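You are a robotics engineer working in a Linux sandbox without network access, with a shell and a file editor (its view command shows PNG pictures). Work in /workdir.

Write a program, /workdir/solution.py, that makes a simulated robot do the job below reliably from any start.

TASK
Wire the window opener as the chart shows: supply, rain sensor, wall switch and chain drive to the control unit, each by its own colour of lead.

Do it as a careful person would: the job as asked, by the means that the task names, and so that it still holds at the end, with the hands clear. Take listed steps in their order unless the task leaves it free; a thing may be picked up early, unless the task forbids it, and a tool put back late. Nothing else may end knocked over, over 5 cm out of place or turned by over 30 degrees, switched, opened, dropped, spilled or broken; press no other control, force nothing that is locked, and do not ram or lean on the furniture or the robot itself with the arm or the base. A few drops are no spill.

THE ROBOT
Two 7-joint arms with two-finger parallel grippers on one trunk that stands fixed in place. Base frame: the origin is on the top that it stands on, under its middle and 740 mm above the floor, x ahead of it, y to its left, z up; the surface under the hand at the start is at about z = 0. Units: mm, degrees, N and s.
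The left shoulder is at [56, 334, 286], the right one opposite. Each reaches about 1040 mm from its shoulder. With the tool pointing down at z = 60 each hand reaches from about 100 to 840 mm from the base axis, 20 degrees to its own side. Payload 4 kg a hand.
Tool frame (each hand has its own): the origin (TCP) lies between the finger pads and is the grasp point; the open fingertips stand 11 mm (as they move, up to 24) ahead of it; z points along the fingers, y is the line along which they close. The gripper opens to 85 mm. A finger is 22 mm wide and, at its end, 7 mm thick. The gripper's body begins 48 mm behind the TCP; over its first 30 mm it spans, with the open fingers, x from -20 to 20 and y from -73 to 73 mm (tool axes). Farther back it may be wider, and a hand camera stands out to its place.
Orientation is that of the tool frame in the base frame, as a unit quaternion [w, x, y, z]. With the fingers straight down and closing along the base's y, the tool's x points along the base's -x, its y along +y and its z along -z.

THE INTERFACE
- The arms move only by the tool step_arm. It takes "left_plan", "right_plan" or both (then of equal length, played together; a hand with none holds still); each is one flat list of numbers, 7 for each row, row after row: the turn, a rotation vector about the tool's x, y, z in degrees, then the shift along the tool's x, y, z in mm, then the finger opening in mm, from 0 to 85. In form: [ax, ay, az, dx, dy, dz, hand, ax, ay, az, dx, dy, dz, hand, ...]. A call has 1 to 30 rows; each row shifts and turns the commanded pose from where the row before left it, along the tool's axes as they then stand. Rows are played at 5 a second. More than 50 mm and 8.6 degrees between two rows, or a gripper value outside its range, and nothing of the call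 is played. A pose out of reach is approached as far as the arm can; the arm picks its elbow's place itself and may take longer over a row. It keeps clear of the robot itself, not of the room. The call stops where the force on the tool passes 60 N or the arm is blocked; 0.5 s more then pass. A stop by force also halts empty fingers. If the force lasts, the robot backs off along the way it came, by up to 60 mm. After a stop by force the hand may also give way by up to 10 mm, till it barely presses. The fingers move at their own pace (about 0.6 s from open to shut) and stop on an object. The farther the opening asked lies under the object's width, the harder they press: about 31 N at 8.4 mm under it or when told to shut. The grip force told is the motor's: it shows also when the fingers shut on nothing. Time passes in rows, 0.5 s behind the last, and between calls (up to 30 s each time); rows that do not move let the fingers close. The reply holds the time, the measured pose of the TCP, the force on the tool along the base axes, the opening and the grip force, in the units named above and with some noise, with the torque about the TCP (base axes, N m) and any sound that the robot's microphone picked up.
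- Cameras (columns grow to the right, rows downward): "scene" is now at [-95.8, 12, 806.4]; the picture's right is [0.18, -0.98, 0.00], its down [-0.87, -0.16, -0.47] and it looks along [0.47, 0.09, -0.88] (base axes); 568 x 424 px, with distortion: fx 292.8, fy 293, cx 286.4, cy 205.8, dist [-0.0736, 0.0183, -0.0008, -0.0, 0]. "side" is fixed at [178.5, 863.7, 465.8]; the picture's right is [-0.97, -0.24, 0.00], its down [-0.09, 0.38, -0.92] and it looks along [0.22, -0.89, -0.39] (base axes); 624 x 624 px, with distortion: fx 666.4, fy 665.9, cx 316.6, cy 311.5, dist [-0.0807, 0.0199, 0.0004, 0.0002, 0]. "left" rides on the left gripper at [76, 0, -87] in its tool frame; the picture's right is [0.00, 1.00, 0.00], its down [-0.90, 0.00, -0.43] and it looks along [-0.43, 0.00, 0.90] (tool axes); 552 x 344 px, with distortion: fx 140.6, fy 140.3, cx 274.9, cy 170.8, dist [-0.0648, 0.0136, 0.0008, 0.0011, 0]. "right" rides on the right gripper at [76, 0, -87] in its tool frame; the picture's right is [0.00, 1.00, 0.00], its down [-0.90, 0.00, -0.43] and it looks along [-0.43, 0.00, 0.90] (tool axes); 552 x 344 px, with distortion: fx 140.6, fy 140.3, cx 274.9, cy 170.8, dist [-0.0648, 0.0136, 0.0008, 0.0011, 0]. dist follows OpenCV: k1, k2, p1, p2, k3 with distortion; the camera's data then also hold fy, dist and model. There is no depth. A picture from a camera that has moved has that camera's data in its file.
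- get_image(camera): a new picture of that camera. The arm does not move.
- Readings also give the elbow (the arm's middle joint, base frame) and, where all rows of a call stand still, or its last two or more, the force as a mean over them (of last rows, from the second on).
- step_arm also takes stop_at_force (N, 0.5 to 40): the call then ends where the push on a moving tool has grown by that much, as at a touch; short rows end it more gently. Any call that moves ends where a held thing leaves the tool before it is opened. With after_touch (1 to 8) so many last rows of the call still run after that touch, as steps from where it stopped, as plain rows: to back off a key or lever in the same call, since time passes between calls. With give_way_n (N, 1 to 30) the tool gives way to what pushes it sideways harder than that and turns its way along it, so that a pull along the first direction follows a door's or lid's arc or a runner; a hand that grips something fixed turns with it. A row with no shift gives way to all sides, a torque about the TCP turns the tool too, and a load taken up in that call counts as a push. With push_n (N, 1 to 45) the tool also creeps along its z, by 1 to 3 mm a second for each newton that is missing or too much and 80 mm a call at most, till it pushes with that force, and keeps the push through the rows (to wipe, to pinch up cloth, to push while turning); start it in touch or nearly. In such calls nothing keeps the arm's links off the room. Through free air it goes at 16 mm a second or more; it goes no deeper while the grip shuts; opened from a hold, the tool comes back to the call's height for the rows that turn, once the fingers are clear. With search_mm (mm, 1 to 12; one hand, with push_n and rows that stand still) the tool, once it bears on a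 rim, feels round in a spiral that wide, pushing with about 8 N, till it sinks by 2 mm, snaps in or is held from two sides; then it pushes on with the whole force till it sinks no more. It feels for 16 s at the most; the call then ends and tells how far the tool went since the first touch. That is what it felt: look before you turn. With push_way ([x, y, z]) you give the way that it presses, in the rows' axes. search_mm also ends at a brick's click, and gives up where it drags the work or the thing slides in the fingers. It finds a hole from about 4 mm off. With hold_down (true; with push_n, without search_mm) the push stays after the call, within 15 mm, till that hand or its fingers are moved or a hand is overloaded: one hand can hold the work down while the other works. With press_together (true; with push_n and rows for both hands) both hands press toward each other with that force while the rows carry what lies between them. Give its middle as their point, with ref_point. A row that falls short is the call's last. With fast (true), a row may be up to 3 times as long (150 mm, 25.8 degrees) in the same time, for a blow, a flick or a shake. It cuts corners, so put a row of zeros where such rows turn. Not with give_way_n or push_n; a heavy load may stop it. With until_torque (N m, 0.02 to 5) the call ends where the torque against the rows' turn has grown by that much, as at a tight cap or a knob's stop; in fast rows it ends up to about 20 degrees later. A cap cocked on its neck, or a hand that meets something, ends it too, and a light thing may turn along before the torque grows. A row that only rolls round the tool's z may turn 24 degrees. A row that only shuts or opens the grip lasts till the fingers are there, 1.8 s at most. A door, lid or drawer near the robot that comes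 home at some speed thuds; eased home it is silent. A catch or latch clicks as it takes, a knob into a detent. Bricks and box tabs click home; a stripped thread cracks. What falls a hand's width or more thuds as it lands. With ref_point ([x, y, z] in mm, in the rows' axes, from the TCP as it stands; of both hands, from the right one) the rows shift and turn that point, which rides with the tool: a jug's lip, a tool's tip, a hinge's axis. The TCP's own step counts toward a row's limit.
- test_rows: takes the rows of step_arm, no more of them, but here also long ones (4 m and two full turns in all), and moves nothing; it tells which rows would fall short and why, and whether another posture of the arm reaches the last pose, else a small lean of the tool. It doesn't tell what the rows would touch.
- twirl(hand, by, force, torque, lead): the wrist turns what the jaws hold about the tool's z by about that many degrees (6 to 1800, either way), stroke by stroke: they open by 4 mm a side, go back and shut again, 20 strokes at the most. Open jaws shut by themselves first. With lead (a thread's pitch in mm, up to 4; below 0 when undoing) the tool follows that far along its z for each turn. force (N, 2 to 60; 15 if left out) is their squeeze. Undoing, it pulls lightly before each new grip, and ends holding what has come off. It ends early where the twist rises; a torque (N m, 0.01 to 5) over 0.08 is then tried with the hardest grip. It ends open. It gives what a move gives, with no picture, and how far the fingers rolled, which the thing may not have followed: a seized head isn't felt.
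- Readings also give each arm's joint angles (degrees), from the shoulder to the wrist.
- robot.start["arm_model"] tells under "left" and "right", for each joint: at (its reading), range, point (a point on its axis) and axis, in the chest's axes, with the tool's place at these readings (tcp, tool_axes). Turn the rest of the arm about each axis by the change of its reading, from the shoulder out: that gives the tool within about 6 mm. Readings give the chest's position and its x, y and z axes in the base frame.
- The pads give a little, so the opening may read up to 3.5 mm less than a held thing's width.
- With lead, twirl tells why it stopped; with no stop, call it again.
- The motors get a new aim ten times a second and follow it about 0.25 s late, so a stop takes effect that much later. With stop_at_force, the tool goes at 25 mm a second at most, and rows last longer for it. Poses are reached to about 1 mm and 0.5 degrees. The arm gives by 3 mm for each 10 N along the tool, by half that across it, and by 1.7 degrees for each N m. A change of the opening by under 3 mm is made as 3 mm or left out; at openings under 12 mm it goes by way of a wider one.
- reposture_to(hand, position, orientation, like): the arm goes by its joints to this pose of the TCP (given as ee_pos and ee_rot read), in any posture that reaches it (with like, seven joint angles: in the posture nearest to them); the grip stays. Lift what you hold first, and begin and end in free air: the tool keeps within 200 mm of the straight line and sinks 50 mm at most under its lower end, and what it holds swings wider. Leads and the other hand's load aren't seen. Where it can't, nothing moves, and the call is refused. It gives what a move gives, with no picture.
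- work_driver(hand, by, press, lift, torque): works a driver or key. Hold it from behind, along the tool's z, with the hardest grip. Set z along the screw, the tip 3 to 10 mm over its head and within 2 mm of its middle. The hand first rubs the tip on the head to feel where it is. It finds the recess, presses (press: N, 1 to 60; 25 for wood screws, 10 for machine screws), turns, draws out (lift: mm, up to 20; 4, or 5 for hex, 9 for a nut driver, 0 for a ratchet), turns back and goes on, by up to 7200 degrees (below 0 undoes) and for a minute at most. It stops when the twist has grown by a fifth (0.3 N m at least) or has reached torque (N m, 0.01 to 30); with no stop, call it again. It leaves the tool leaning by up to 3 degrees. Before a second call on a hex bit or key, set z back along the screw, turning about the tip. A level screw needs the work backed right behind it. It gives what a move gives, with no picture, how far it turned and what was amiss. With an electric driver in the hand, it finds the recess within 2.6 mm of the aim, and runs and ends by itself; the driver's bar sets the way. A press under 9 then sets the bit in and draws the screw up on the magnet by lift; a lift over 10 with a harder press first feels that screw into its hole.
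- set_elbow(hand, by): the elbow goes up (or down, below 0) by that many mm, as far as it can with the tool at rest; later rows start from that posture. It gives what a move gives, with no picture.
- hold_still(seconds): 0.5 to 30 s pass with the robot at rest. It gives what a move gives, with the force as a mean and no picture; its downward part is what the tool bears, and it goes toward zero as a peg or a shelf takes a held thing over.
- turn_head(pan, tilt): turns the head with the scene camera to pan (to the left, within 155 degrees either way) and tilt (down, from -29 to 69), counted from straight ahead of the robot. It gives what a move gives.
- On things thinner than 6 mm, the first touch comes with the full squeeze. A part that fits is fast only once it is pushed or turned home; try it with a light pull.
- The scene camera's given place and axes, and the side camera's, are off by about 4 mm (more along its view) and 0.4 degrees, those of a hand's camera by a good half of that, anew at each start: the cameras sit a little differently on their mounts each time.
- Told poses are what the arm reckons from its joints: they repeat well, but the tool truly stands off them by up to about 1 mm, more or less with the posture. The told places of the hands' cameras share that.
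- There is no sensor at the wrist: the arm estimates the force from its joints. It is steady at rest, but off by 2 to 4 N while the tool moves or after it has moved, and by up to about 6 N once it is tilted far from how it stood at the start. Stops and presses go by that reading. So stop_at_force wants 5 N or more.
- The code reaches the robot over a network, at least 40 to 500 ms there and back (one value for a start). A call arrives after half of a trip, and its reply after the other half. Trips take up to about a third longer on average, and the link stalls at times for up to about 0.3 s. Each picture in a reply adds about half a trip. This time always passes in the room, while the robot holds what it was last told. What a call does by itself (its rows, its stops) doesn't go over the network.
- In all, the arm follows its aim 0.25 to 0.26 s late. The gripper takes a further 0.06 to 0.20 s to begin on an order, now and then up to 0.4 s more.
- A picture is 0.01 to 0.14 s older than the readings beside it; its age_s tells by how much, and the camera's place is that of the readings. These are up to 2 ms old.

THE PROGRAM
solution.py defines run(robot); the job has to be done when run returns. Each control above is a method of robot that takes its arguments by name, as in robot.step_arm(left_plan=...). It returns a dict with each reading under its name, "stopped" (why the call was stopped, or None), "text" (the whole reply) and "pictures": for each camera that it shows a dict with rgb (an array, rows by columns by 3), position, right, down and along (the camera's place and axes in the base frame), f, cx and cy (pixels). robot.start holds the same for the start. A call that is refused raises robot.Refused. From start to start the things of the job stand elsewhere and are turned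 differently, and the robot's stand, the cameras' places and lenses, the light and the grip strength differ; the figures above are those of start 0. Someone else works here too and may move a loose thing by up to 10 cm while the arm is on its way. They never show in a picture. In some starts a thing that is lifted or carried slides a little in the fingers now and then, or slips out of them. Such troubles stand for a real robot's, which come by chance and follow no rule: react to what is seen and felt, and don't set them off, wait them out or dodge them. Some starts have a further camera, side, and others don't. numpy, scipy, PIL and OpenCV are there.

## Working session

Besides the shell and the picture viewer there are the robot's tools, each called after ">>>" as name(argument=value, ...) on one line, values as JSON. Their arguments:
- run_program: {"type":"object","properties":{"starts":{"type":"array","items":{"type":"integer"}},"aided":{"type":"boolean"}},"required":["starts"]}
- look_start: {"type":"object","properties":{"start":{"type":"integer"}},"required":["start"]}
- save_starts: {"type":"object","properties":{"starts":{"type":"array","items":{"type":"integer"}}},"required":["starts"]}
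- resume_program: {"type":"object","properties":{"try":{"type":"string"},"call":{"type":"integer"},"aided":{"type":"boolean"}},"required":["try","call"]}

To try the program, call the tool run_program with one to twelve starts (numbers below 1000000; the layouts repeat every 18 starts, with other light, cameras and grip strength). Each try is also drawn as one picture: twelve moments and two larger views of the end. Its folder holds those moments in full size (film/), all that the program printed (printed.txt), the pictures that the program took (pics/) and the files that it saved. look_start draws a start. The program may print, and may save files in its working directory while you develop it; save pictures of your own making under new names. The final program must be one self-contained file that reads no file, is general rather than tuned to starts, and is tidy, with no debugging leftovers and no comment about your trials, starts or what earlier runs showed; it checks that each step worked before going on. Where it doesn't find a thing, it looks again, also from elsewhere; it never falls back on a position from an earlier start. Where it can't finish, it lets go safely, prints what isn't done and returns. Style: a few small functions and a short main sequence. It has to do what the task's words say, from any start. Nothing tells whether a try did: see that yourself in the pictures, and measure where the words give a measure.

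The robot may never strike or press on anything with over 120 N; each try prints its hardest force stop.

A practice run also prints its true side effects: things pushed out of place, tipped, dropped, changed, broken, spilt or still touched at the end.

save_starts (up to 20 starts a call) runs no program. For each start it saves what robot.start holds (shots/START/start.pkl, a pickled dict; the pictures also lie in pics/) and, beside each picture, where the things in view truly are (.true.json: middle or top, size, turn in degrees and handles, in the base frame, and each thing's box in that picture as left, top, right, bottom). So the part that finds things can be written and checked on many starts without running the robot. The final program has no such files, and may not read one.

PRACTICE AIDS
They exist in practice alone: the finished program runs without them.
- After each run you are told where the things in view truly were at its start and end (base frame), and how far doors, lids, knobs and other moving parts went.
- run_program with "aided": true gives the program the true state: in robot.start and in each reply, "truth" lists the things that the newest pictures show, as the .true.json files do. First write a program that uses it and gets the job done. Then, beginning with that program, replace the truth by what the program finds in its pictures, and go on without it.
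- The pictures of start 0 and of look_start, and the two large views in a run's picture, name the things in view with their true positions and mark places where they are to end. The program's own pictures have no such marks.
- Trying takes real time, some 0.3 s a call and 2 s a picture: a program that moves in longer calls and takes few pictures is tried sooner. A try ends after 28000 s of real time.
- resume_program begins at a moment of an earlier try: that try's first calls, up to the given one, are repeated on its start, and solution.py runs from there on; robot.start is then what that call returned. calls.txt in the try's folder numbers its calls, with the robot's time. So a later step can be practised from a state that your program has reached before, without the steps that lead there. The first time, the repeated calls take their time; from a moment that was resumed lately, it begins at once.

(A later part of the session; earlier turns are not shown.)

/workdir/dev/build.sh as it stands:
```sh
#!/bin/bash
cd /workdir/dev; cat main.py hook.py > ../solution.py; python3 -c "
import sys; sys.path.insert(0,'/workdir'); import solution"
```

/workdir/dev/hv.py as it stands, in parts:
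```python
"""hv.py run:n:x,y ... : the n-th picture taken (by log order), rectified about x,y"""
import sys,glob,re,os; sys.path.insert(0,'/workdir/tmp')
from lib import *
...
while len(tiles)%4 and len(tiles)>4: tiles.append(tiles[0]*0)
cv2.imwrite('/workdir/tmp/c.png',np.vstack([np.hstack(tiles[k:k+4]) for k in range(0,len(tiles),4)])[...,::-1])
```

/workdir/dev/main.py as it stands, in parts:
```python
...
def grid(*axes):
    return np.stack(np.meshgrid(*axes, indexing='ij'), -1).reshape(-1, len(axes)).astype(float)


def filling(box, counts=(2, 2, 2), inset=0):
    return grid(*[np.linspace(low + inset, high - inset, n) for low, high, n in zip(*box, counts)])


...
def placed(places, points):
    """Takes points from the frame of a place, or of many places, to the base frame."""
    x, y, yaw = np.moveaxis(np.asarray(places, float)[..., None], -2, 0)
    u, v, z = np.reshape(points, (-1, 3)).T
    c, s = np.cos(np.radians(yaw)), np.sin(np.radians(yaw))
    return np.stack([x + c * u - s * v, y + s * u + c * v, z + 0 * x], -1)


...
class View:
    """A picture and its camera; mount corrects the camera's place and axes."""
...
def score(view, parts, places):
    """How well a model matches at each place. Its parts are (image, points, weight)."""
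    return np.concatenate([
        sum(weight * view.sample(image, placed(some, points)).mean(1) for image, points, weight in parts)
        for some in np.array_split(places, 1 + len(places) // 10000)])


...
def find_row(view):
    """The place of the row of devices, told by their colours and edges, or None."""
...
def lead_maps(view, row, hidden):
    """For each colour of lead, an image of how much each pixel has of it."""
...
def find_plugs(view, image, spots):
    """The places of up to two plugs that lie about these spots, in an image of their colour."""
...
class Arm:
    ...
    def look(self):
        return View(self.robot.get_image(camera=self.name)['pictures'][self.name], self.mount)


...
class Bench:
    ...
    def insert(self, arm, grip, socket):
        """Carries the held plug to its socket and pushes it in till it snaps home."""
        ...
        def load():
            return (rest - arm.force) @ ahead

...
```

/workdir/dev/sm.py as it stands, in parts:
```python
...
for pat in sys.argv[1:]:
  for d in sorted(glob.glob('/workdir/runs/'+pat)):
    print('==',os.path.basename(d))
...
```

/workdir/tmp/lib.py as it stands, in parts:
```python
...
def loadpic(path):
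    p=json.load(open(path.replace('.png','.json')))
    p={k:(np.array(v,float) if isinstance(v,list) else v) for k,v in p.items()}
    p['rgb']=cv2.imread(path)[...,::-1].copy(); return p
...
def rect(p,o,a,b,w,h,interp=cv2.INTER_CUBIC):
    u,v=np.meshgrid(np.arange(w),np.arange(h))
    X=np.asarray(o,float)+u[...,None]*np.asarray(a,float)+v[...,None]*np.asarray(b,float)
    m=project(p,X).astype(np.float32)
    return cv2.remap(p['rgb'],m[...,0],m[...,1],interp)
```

```bash
cd /workdir/dev; cat > t7.py <<'E'
import sys; sys.path.insert(0,'/workdir/tmp'); sys.path.insert(0,'/workdir/dev')
from lib import *
import main as M
tiles=[]
for i in range(18):
    s=load(i); v=M.View(s['pictures']['scene'])
    row=M.find_row(v)
    o=M.placed(row,(20,330,7.5))[0]; a=M.placed((0,0,row[2]),(0,-1.3,0))[0]; b=M.placed((0,0,row[2]),(-1.3,0,0))[0]
    t=rect(s['pictures']['scene'],o,a,b,500,270); cv2.putText(t,str(i),(5,262),0,.7,(255,0,255),2); tiles.append(t)
cv2.imwrite('/workdir/tmp/c.png',np.vstack([np.hstack(tiles[k:k+3]) for k in range(0,18,3)])[...,::-1])
E
python3 t7.py; cat /workdir/shots/8/pics/000_scene.true.json | head -c 1800
```

```text
{"time_s": 0.0, "things": [{"name": "red lead", "centre": [238.0, 297.0, 3.0], "corners": [[224.0, 388.0, 2.0], [211.0, 190.0, 8.0], [259.0, 189.0, 8.0], [261.0, 384.0, 2.0]], "top_z": 8.0, "box": [173, 232, 232, 250]}, {"name": "red plug", "centre": [211.0, 167.0, 8.0], "size": [15.0, 15.0, 50.0], "yaw": -95.0, "tilt": 90, "foot_top_z": [0.0, 15.0], "box": [230, 246, 244, 252]}, {"name": "red plug", "centre": [259.0, 166.0, 8.0], "size": [15.0, 15.0, 50.0], "yaw": -90.0, "tilt": 90, "foot_top_z": [0.0, 15.0], "box": [232, 233, 246, 238]}, {"name": "blue lead", "centre": [321.0, 145.0, 3.0], "corners": [[312.0, 239.0, 2.0], [286.0, 41.0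, 8.0], [333.0, 35.0, 8.0], [350.0, 235.0, 2.0]], "top_z": 8.0, "box": [219, 211, 277, 230]}, {"name": "blue plug", "centre": [283.0, 16.0, 8.0], "size": [15.0, 15.0, 54.0], "yaw": -78.0, "tilt": 90, "foot_top_z": [0.0, 15.0], "box": [276, 227, 291, 233]}, {"name": "blue plug", "centre": [331.0, 10.0, 8.0], "size": [15.0, 15.0, 54.0], "yaw": 88.0, "tilt": 90, "foot_top_z": [0.0, 15.0], "box": [277, 215, 293, 221]}, {"name": "yellow lead", "centre": [398.0, -298.0, 3.0], "corners": [[415.0, -187.0, 8.0], [367.0, -195.0, 8.0], [382.0, -389.0, 2.0], [417.0, -389.0, 2.0]], "top_z": 8.0, "box": [338, 197, 394, 211]}, {"name": "yellow plug", "centre": [363.0, -170.0, 8.0], "size": [15.0, 15.0, 54.0], "yaw": -79.0, "tilt": 90, "foot_top_z": [0.0, 15.0], "box": [328, 208, 342, 213]}, {"name": "yellow plug", "centre": [411.0, -162.0, 8.0], "size": [15.0, 15.0, 54.0], "yaw": -42.0, "tilt": 90, "foot_top_z": [0.0, 15.0], "box": [325, 197, 339, 202]}, {"name": "black lead", "centre": [232.0, -183.0, 3.0], "corners": [[248.0, -74.0, 8.0], [200.0, -77.0, 8.0], [220.0, -275.0, 2.0], [256.0, -273.0, 2.0]], "top_z": 8.0, "box": [310, 236, 371, 253]}, {"na
```

View /workdir/tmp/c.png

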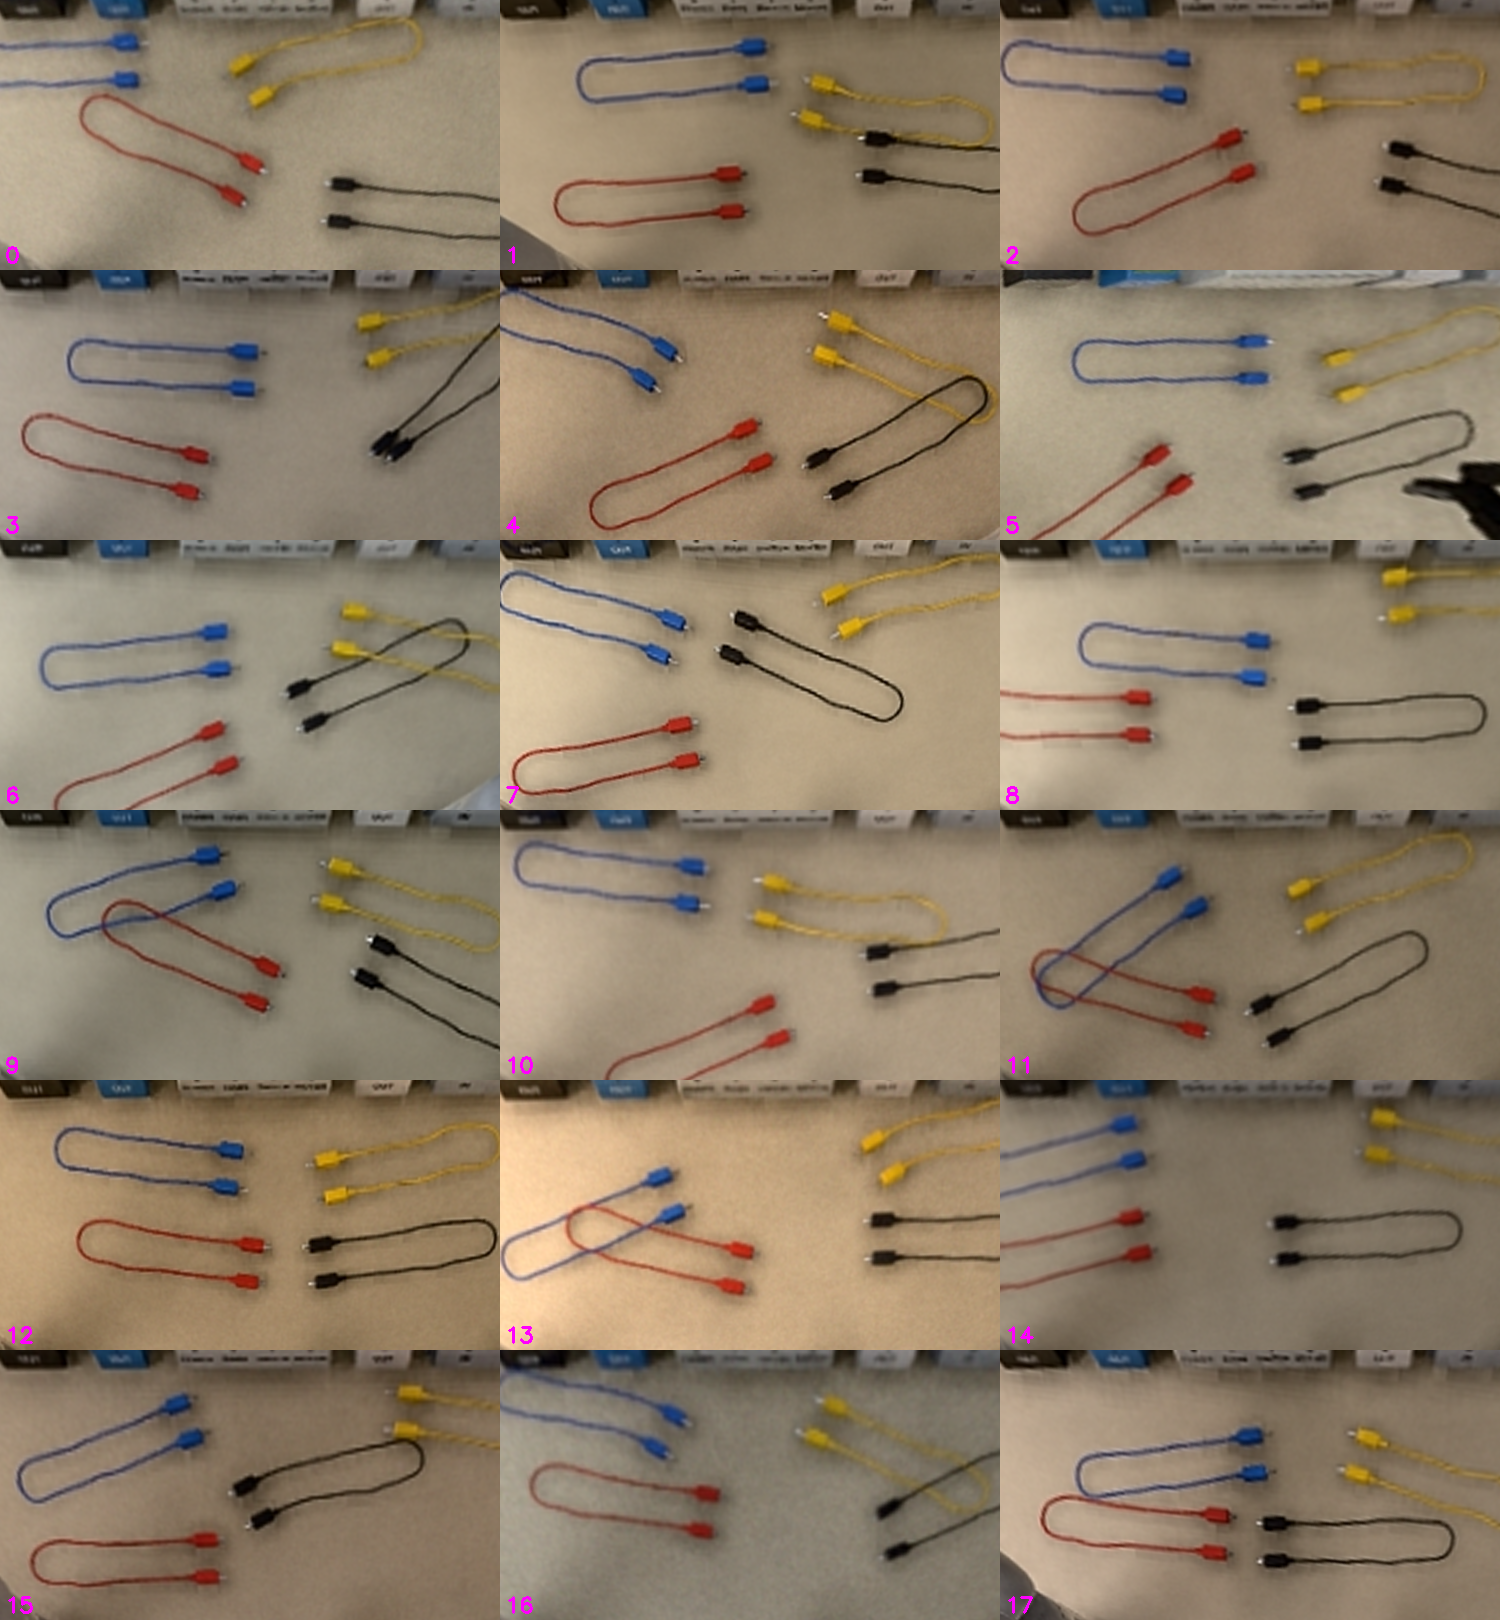

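```bash
cd /workdir; ls start0/pics runs/008_start12/film | head -40; python3 - <<'E'
import sys; sys.path.insert(0,'/workdir/tmp')
from lib import *
p=loadpic('/workdir/shots/0/pics/000_side.png'); q=loadpic('/workdir/shots/0/pics/000_scene.png')
a=cv2.resize(p['rgb'],None,fx=1.3,fy=1.3); b=cv2.resize(q['rgb'],(int(568*811/424),811))
cv2.imwrite('/workdir/tmp/c.png',np.hstack([a,b])[...,::-1])
E
```

```text
runs/008_start12/film:
00_0s.png
01_47s.png
02_70s.png
03_108s.png
04_151s.png
05_204s.png
06_245s.png
07_336s.png
08_418s.png
09_516s.png
10_553s.png
11_609s.png

start0/pics:
000_left.json
000_left.png
000_right.json
000_right.png
000_scene.json
000_scene.png
000_side.json
000_side.png
```

View /workdir/tmp/c.png

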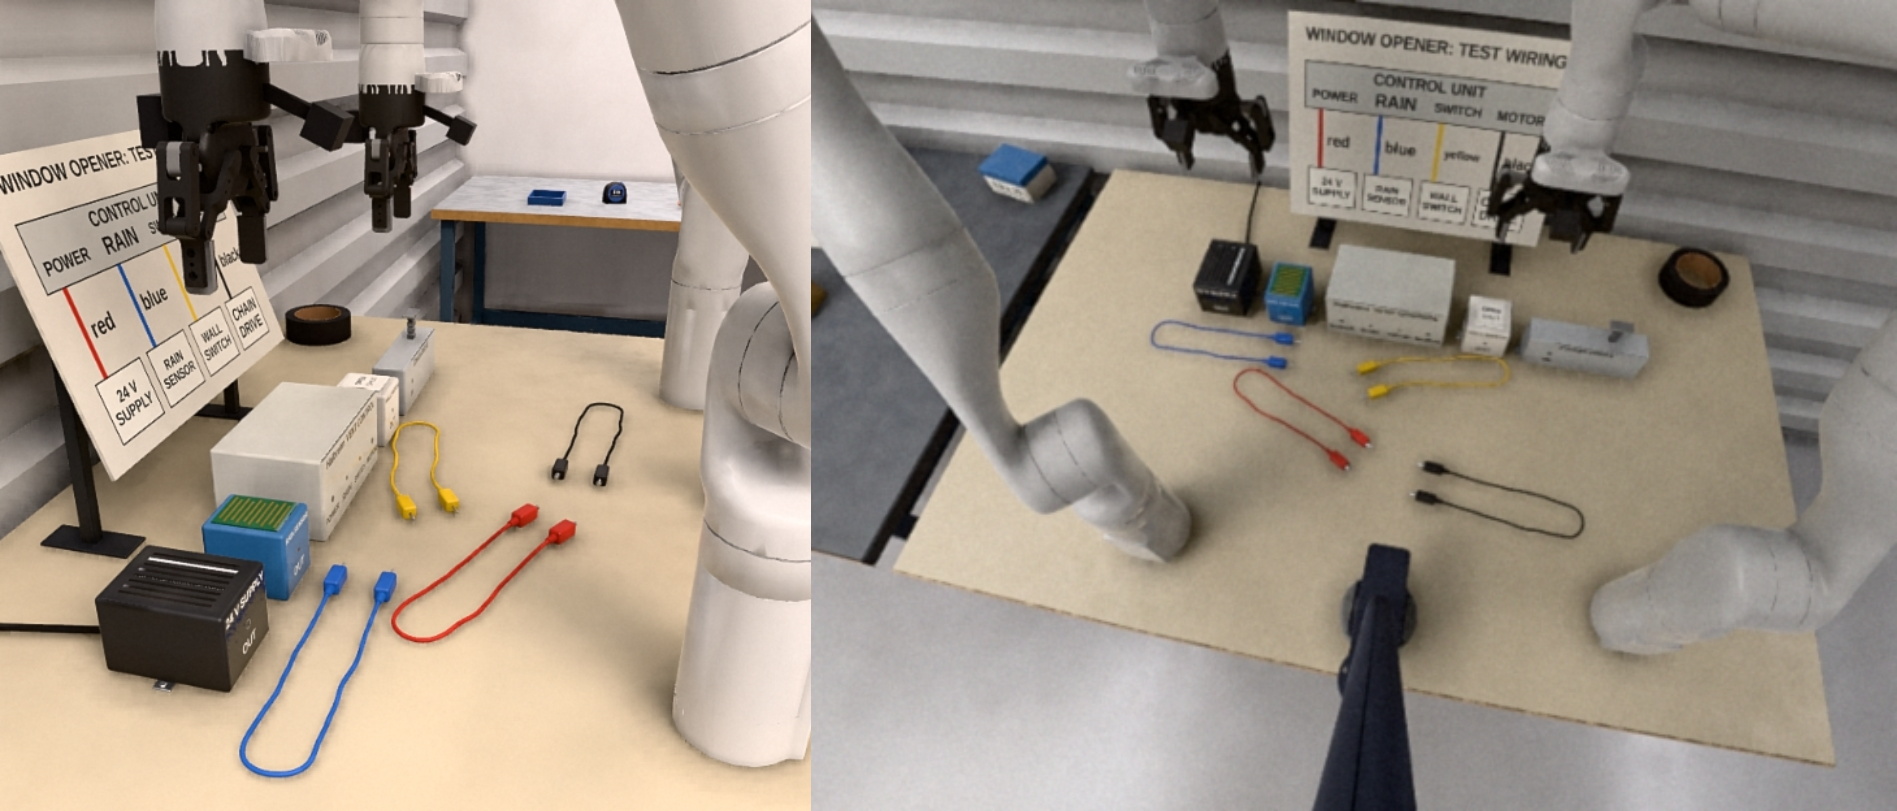

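```bash
cd /workdir/dev; cat > sv.py <<'E'
"""sv.py run [first last]: the scene pictures of a run, rectified in the row's frame"""
import sys,glob; sys.path.insert(0,'/workdir/tmp'); sys.path.insert(0,'/workdir/dev')
from lib import *
import main as M
d=glob.glob('/workdir/runs/'+sys.argv[1])[0]
fs=sorted(glob.glob(d+'/pics/*scene.png'))[1:]
row=M.find_row(M.View(loadpic(fs[0])))
sel=[int(a) for a in sys.argv[2:]] or range(len(fs))
tiles=[]
for i in sel:
    o=M.placed(row,(20,360,7.5))[0]; a=M.placed((0,0,row[2]),(0,-1.5,0))[0]; b=M.placed((0,0,row[2]),(-1.5,0,0))[0]
    t=rect(loadpic(fs[i]),o,a,b,480,240); cv2.putText(t,str(i),(5,232),0,.6,(255,0,255),2); tiles.append(t)
while len(tiles)%3: tiles.append(tiles[0]*0)
print(len(fs))
cv2.imwrite('/workdir/tmp/c.png',np.vstack([np.hstack(tiles[k:k+3]) for k in range(0,len(tiles),3)])[...,::-1])
E
python3 sv.py 009_start3; cp ../tmp/c.png ../tmp/c1.png; python3 sv.py 008_start12 1 3 5 6 7 -1; python3 -c "
import cv2,numpy as np
cv2.imwrite('/workdir/tmp/c.png',np.vstack([cv2.imread('/workdir/tmp/c1.png')[:720],cv2.imread('/workdir/tmp/c.png')]))"
```

```text
10
11
```

View /workdir/tmp/c.png

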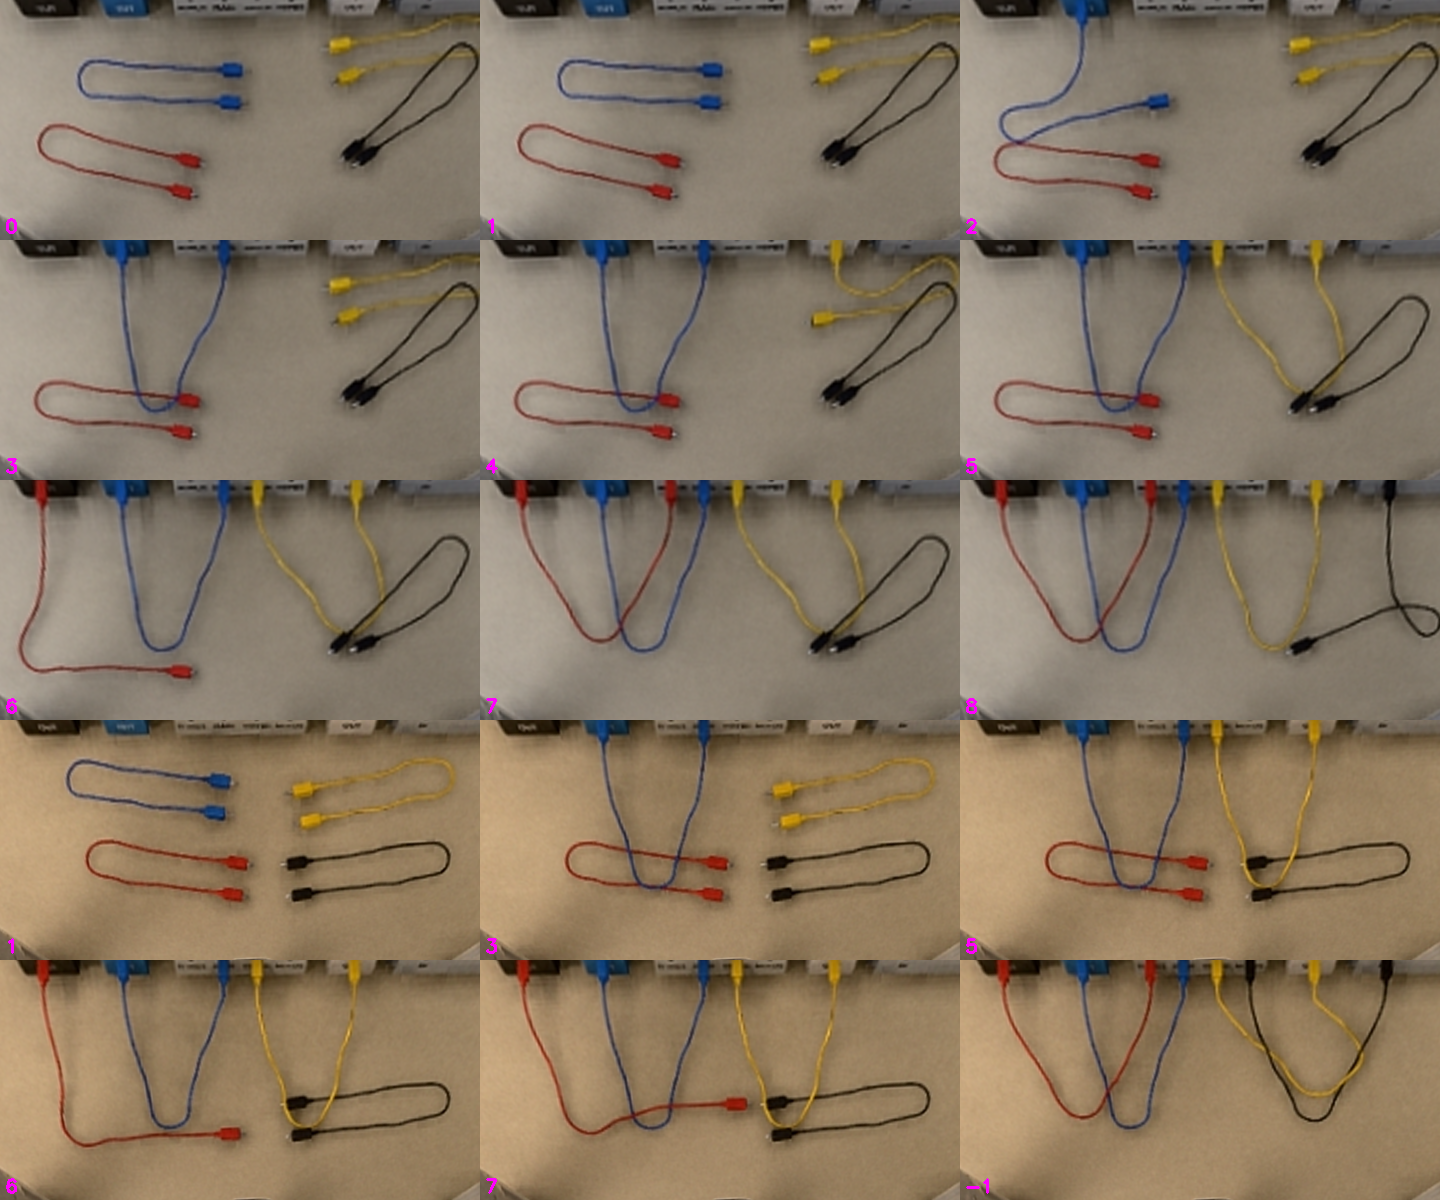

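```bash
cd /workdir/dev; cat > t8.py <<'E'
import sys,glob; sys.path.insert(0,'/workdir/tmp'); sys.path.insert(0,'/workdir/dev')
from lib import *
import main as M
np.set_printoptions(precision=2,suppress=True,linewidth=200)
for pat in sys.argv[1:]:
  for d in sorted(glob.glob('/workdir/runs/'+pat)):
    fs=sorted(glob.glob(d+'/pics/*scene.png'))[1:]
    row=M.find_row(M.View(loadpic(fs[0])))
    print(d[14:])
    for f in (fs[0],fs[-1]):
        v=M.View(loadpic(f)); maps=M.lead_maps(v,row,[])
        ev=[]
        for s in M.SOCKETS:
            pts=M.grid(range(-50,-24,4),[s.y],[38])
            ev.append(M.score(v,[(maps[s.colour],pts,1)],row+M.grid([0],range(-6,7,2),[0]) if abs(row[2])<45 else row+M.grid(range(-6,7,2),[0],[0])).max())
        print('  ',np.array(ev),end=' ')
        boxes=M.DEVICES+[M.CHAIN]+[((-42,s.y-7.5,30.5),(0,s.y+7.5,45.5)) for s in M.SOCKETS]
        maps=M.lead_maps(v,row,[M.placed(row,M.filling(b,inset=-3)) for b in boxes]+[M.filling(M.MAST)])
        spots=M.placed(row,M.grid(range(-380,-5,4),range(-440,440,4),[0]))
        print({c[:3]:[round(float(q),2) for p,q in M.find_plugs(v,im,spots)] for c,im in maps.items()})
E
python3 t8.py '008*' '009*'
```

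```text
008_start12
   [0.01 0.   0.   0.05 0.   0.   0.06 0.07] {'red': [1.28, 1.27], 'blu': [1.16, 1.16], 'yel': [1.27, 1.23], 'bla': [1.03, 0.98]}
   [0.67 0.77 0.75 0.89 0.75 0.8  0.61 0.55] {'red': [], 'blu': [], 'yel': [0.83, 0.73], 'bla': []}
009_start14
   [0.3  0.   0.66 0.   0.   0.   0.1  0.05] {'red': [1.15, 1.11], 'blu': [1.01, 0.78], 'yel': [1.09], 'bla': [1.08, 1.06]}
   [0.02 0.   0.7  0.72 0.62 0.64 0.64 0.6 ] {'red': [], 'blu': [1.09, 1.01], 'yel': [0.71], 'bla': []}
009_start3
   [0.04 0.   0.05 0.   0.   0.   0.16 0.03] {'red': [1.21, 1.2], 'blu': [1.08, 1.07], 'yel': [1.14, 1.16], 'bla': [1.13, 0.86]}
   [0.68 0.74 0.72 0.79 0.74 0.7  0.72 0.74] {'red': [], 'blu': [], 'yel': [], 'bla': [0.66]}
009_start5
   [0. 0. 0. 0. 0. 0. 0. 0.] {'red': [1.15, 1.16], 'blu': [1.0, 0.97], 'yel': [1.02, 1.03], 'bla': [1.02, 1.01]}
   [0.62 0.6  0.58 0.64 0.73 0.73 0.7  0.71] {'red': [], 'blu': [], 'yel': [], 'bla': []}
009_start8
   [0.03 0.   0.76 0.   0.   0.   0.2  0.09] {'red': [1.15, 1.12], 'blu': [1.06, 1.05], 'yel': [1.11, 0.89], 'bla': [1.14, 1.11]}
   [0.59 0.69 1.   0.   0.   0.   0.75 0.66] {'red': [0.96, 0.83], 'blu': [], 'yel': [], 'bla': []}
```

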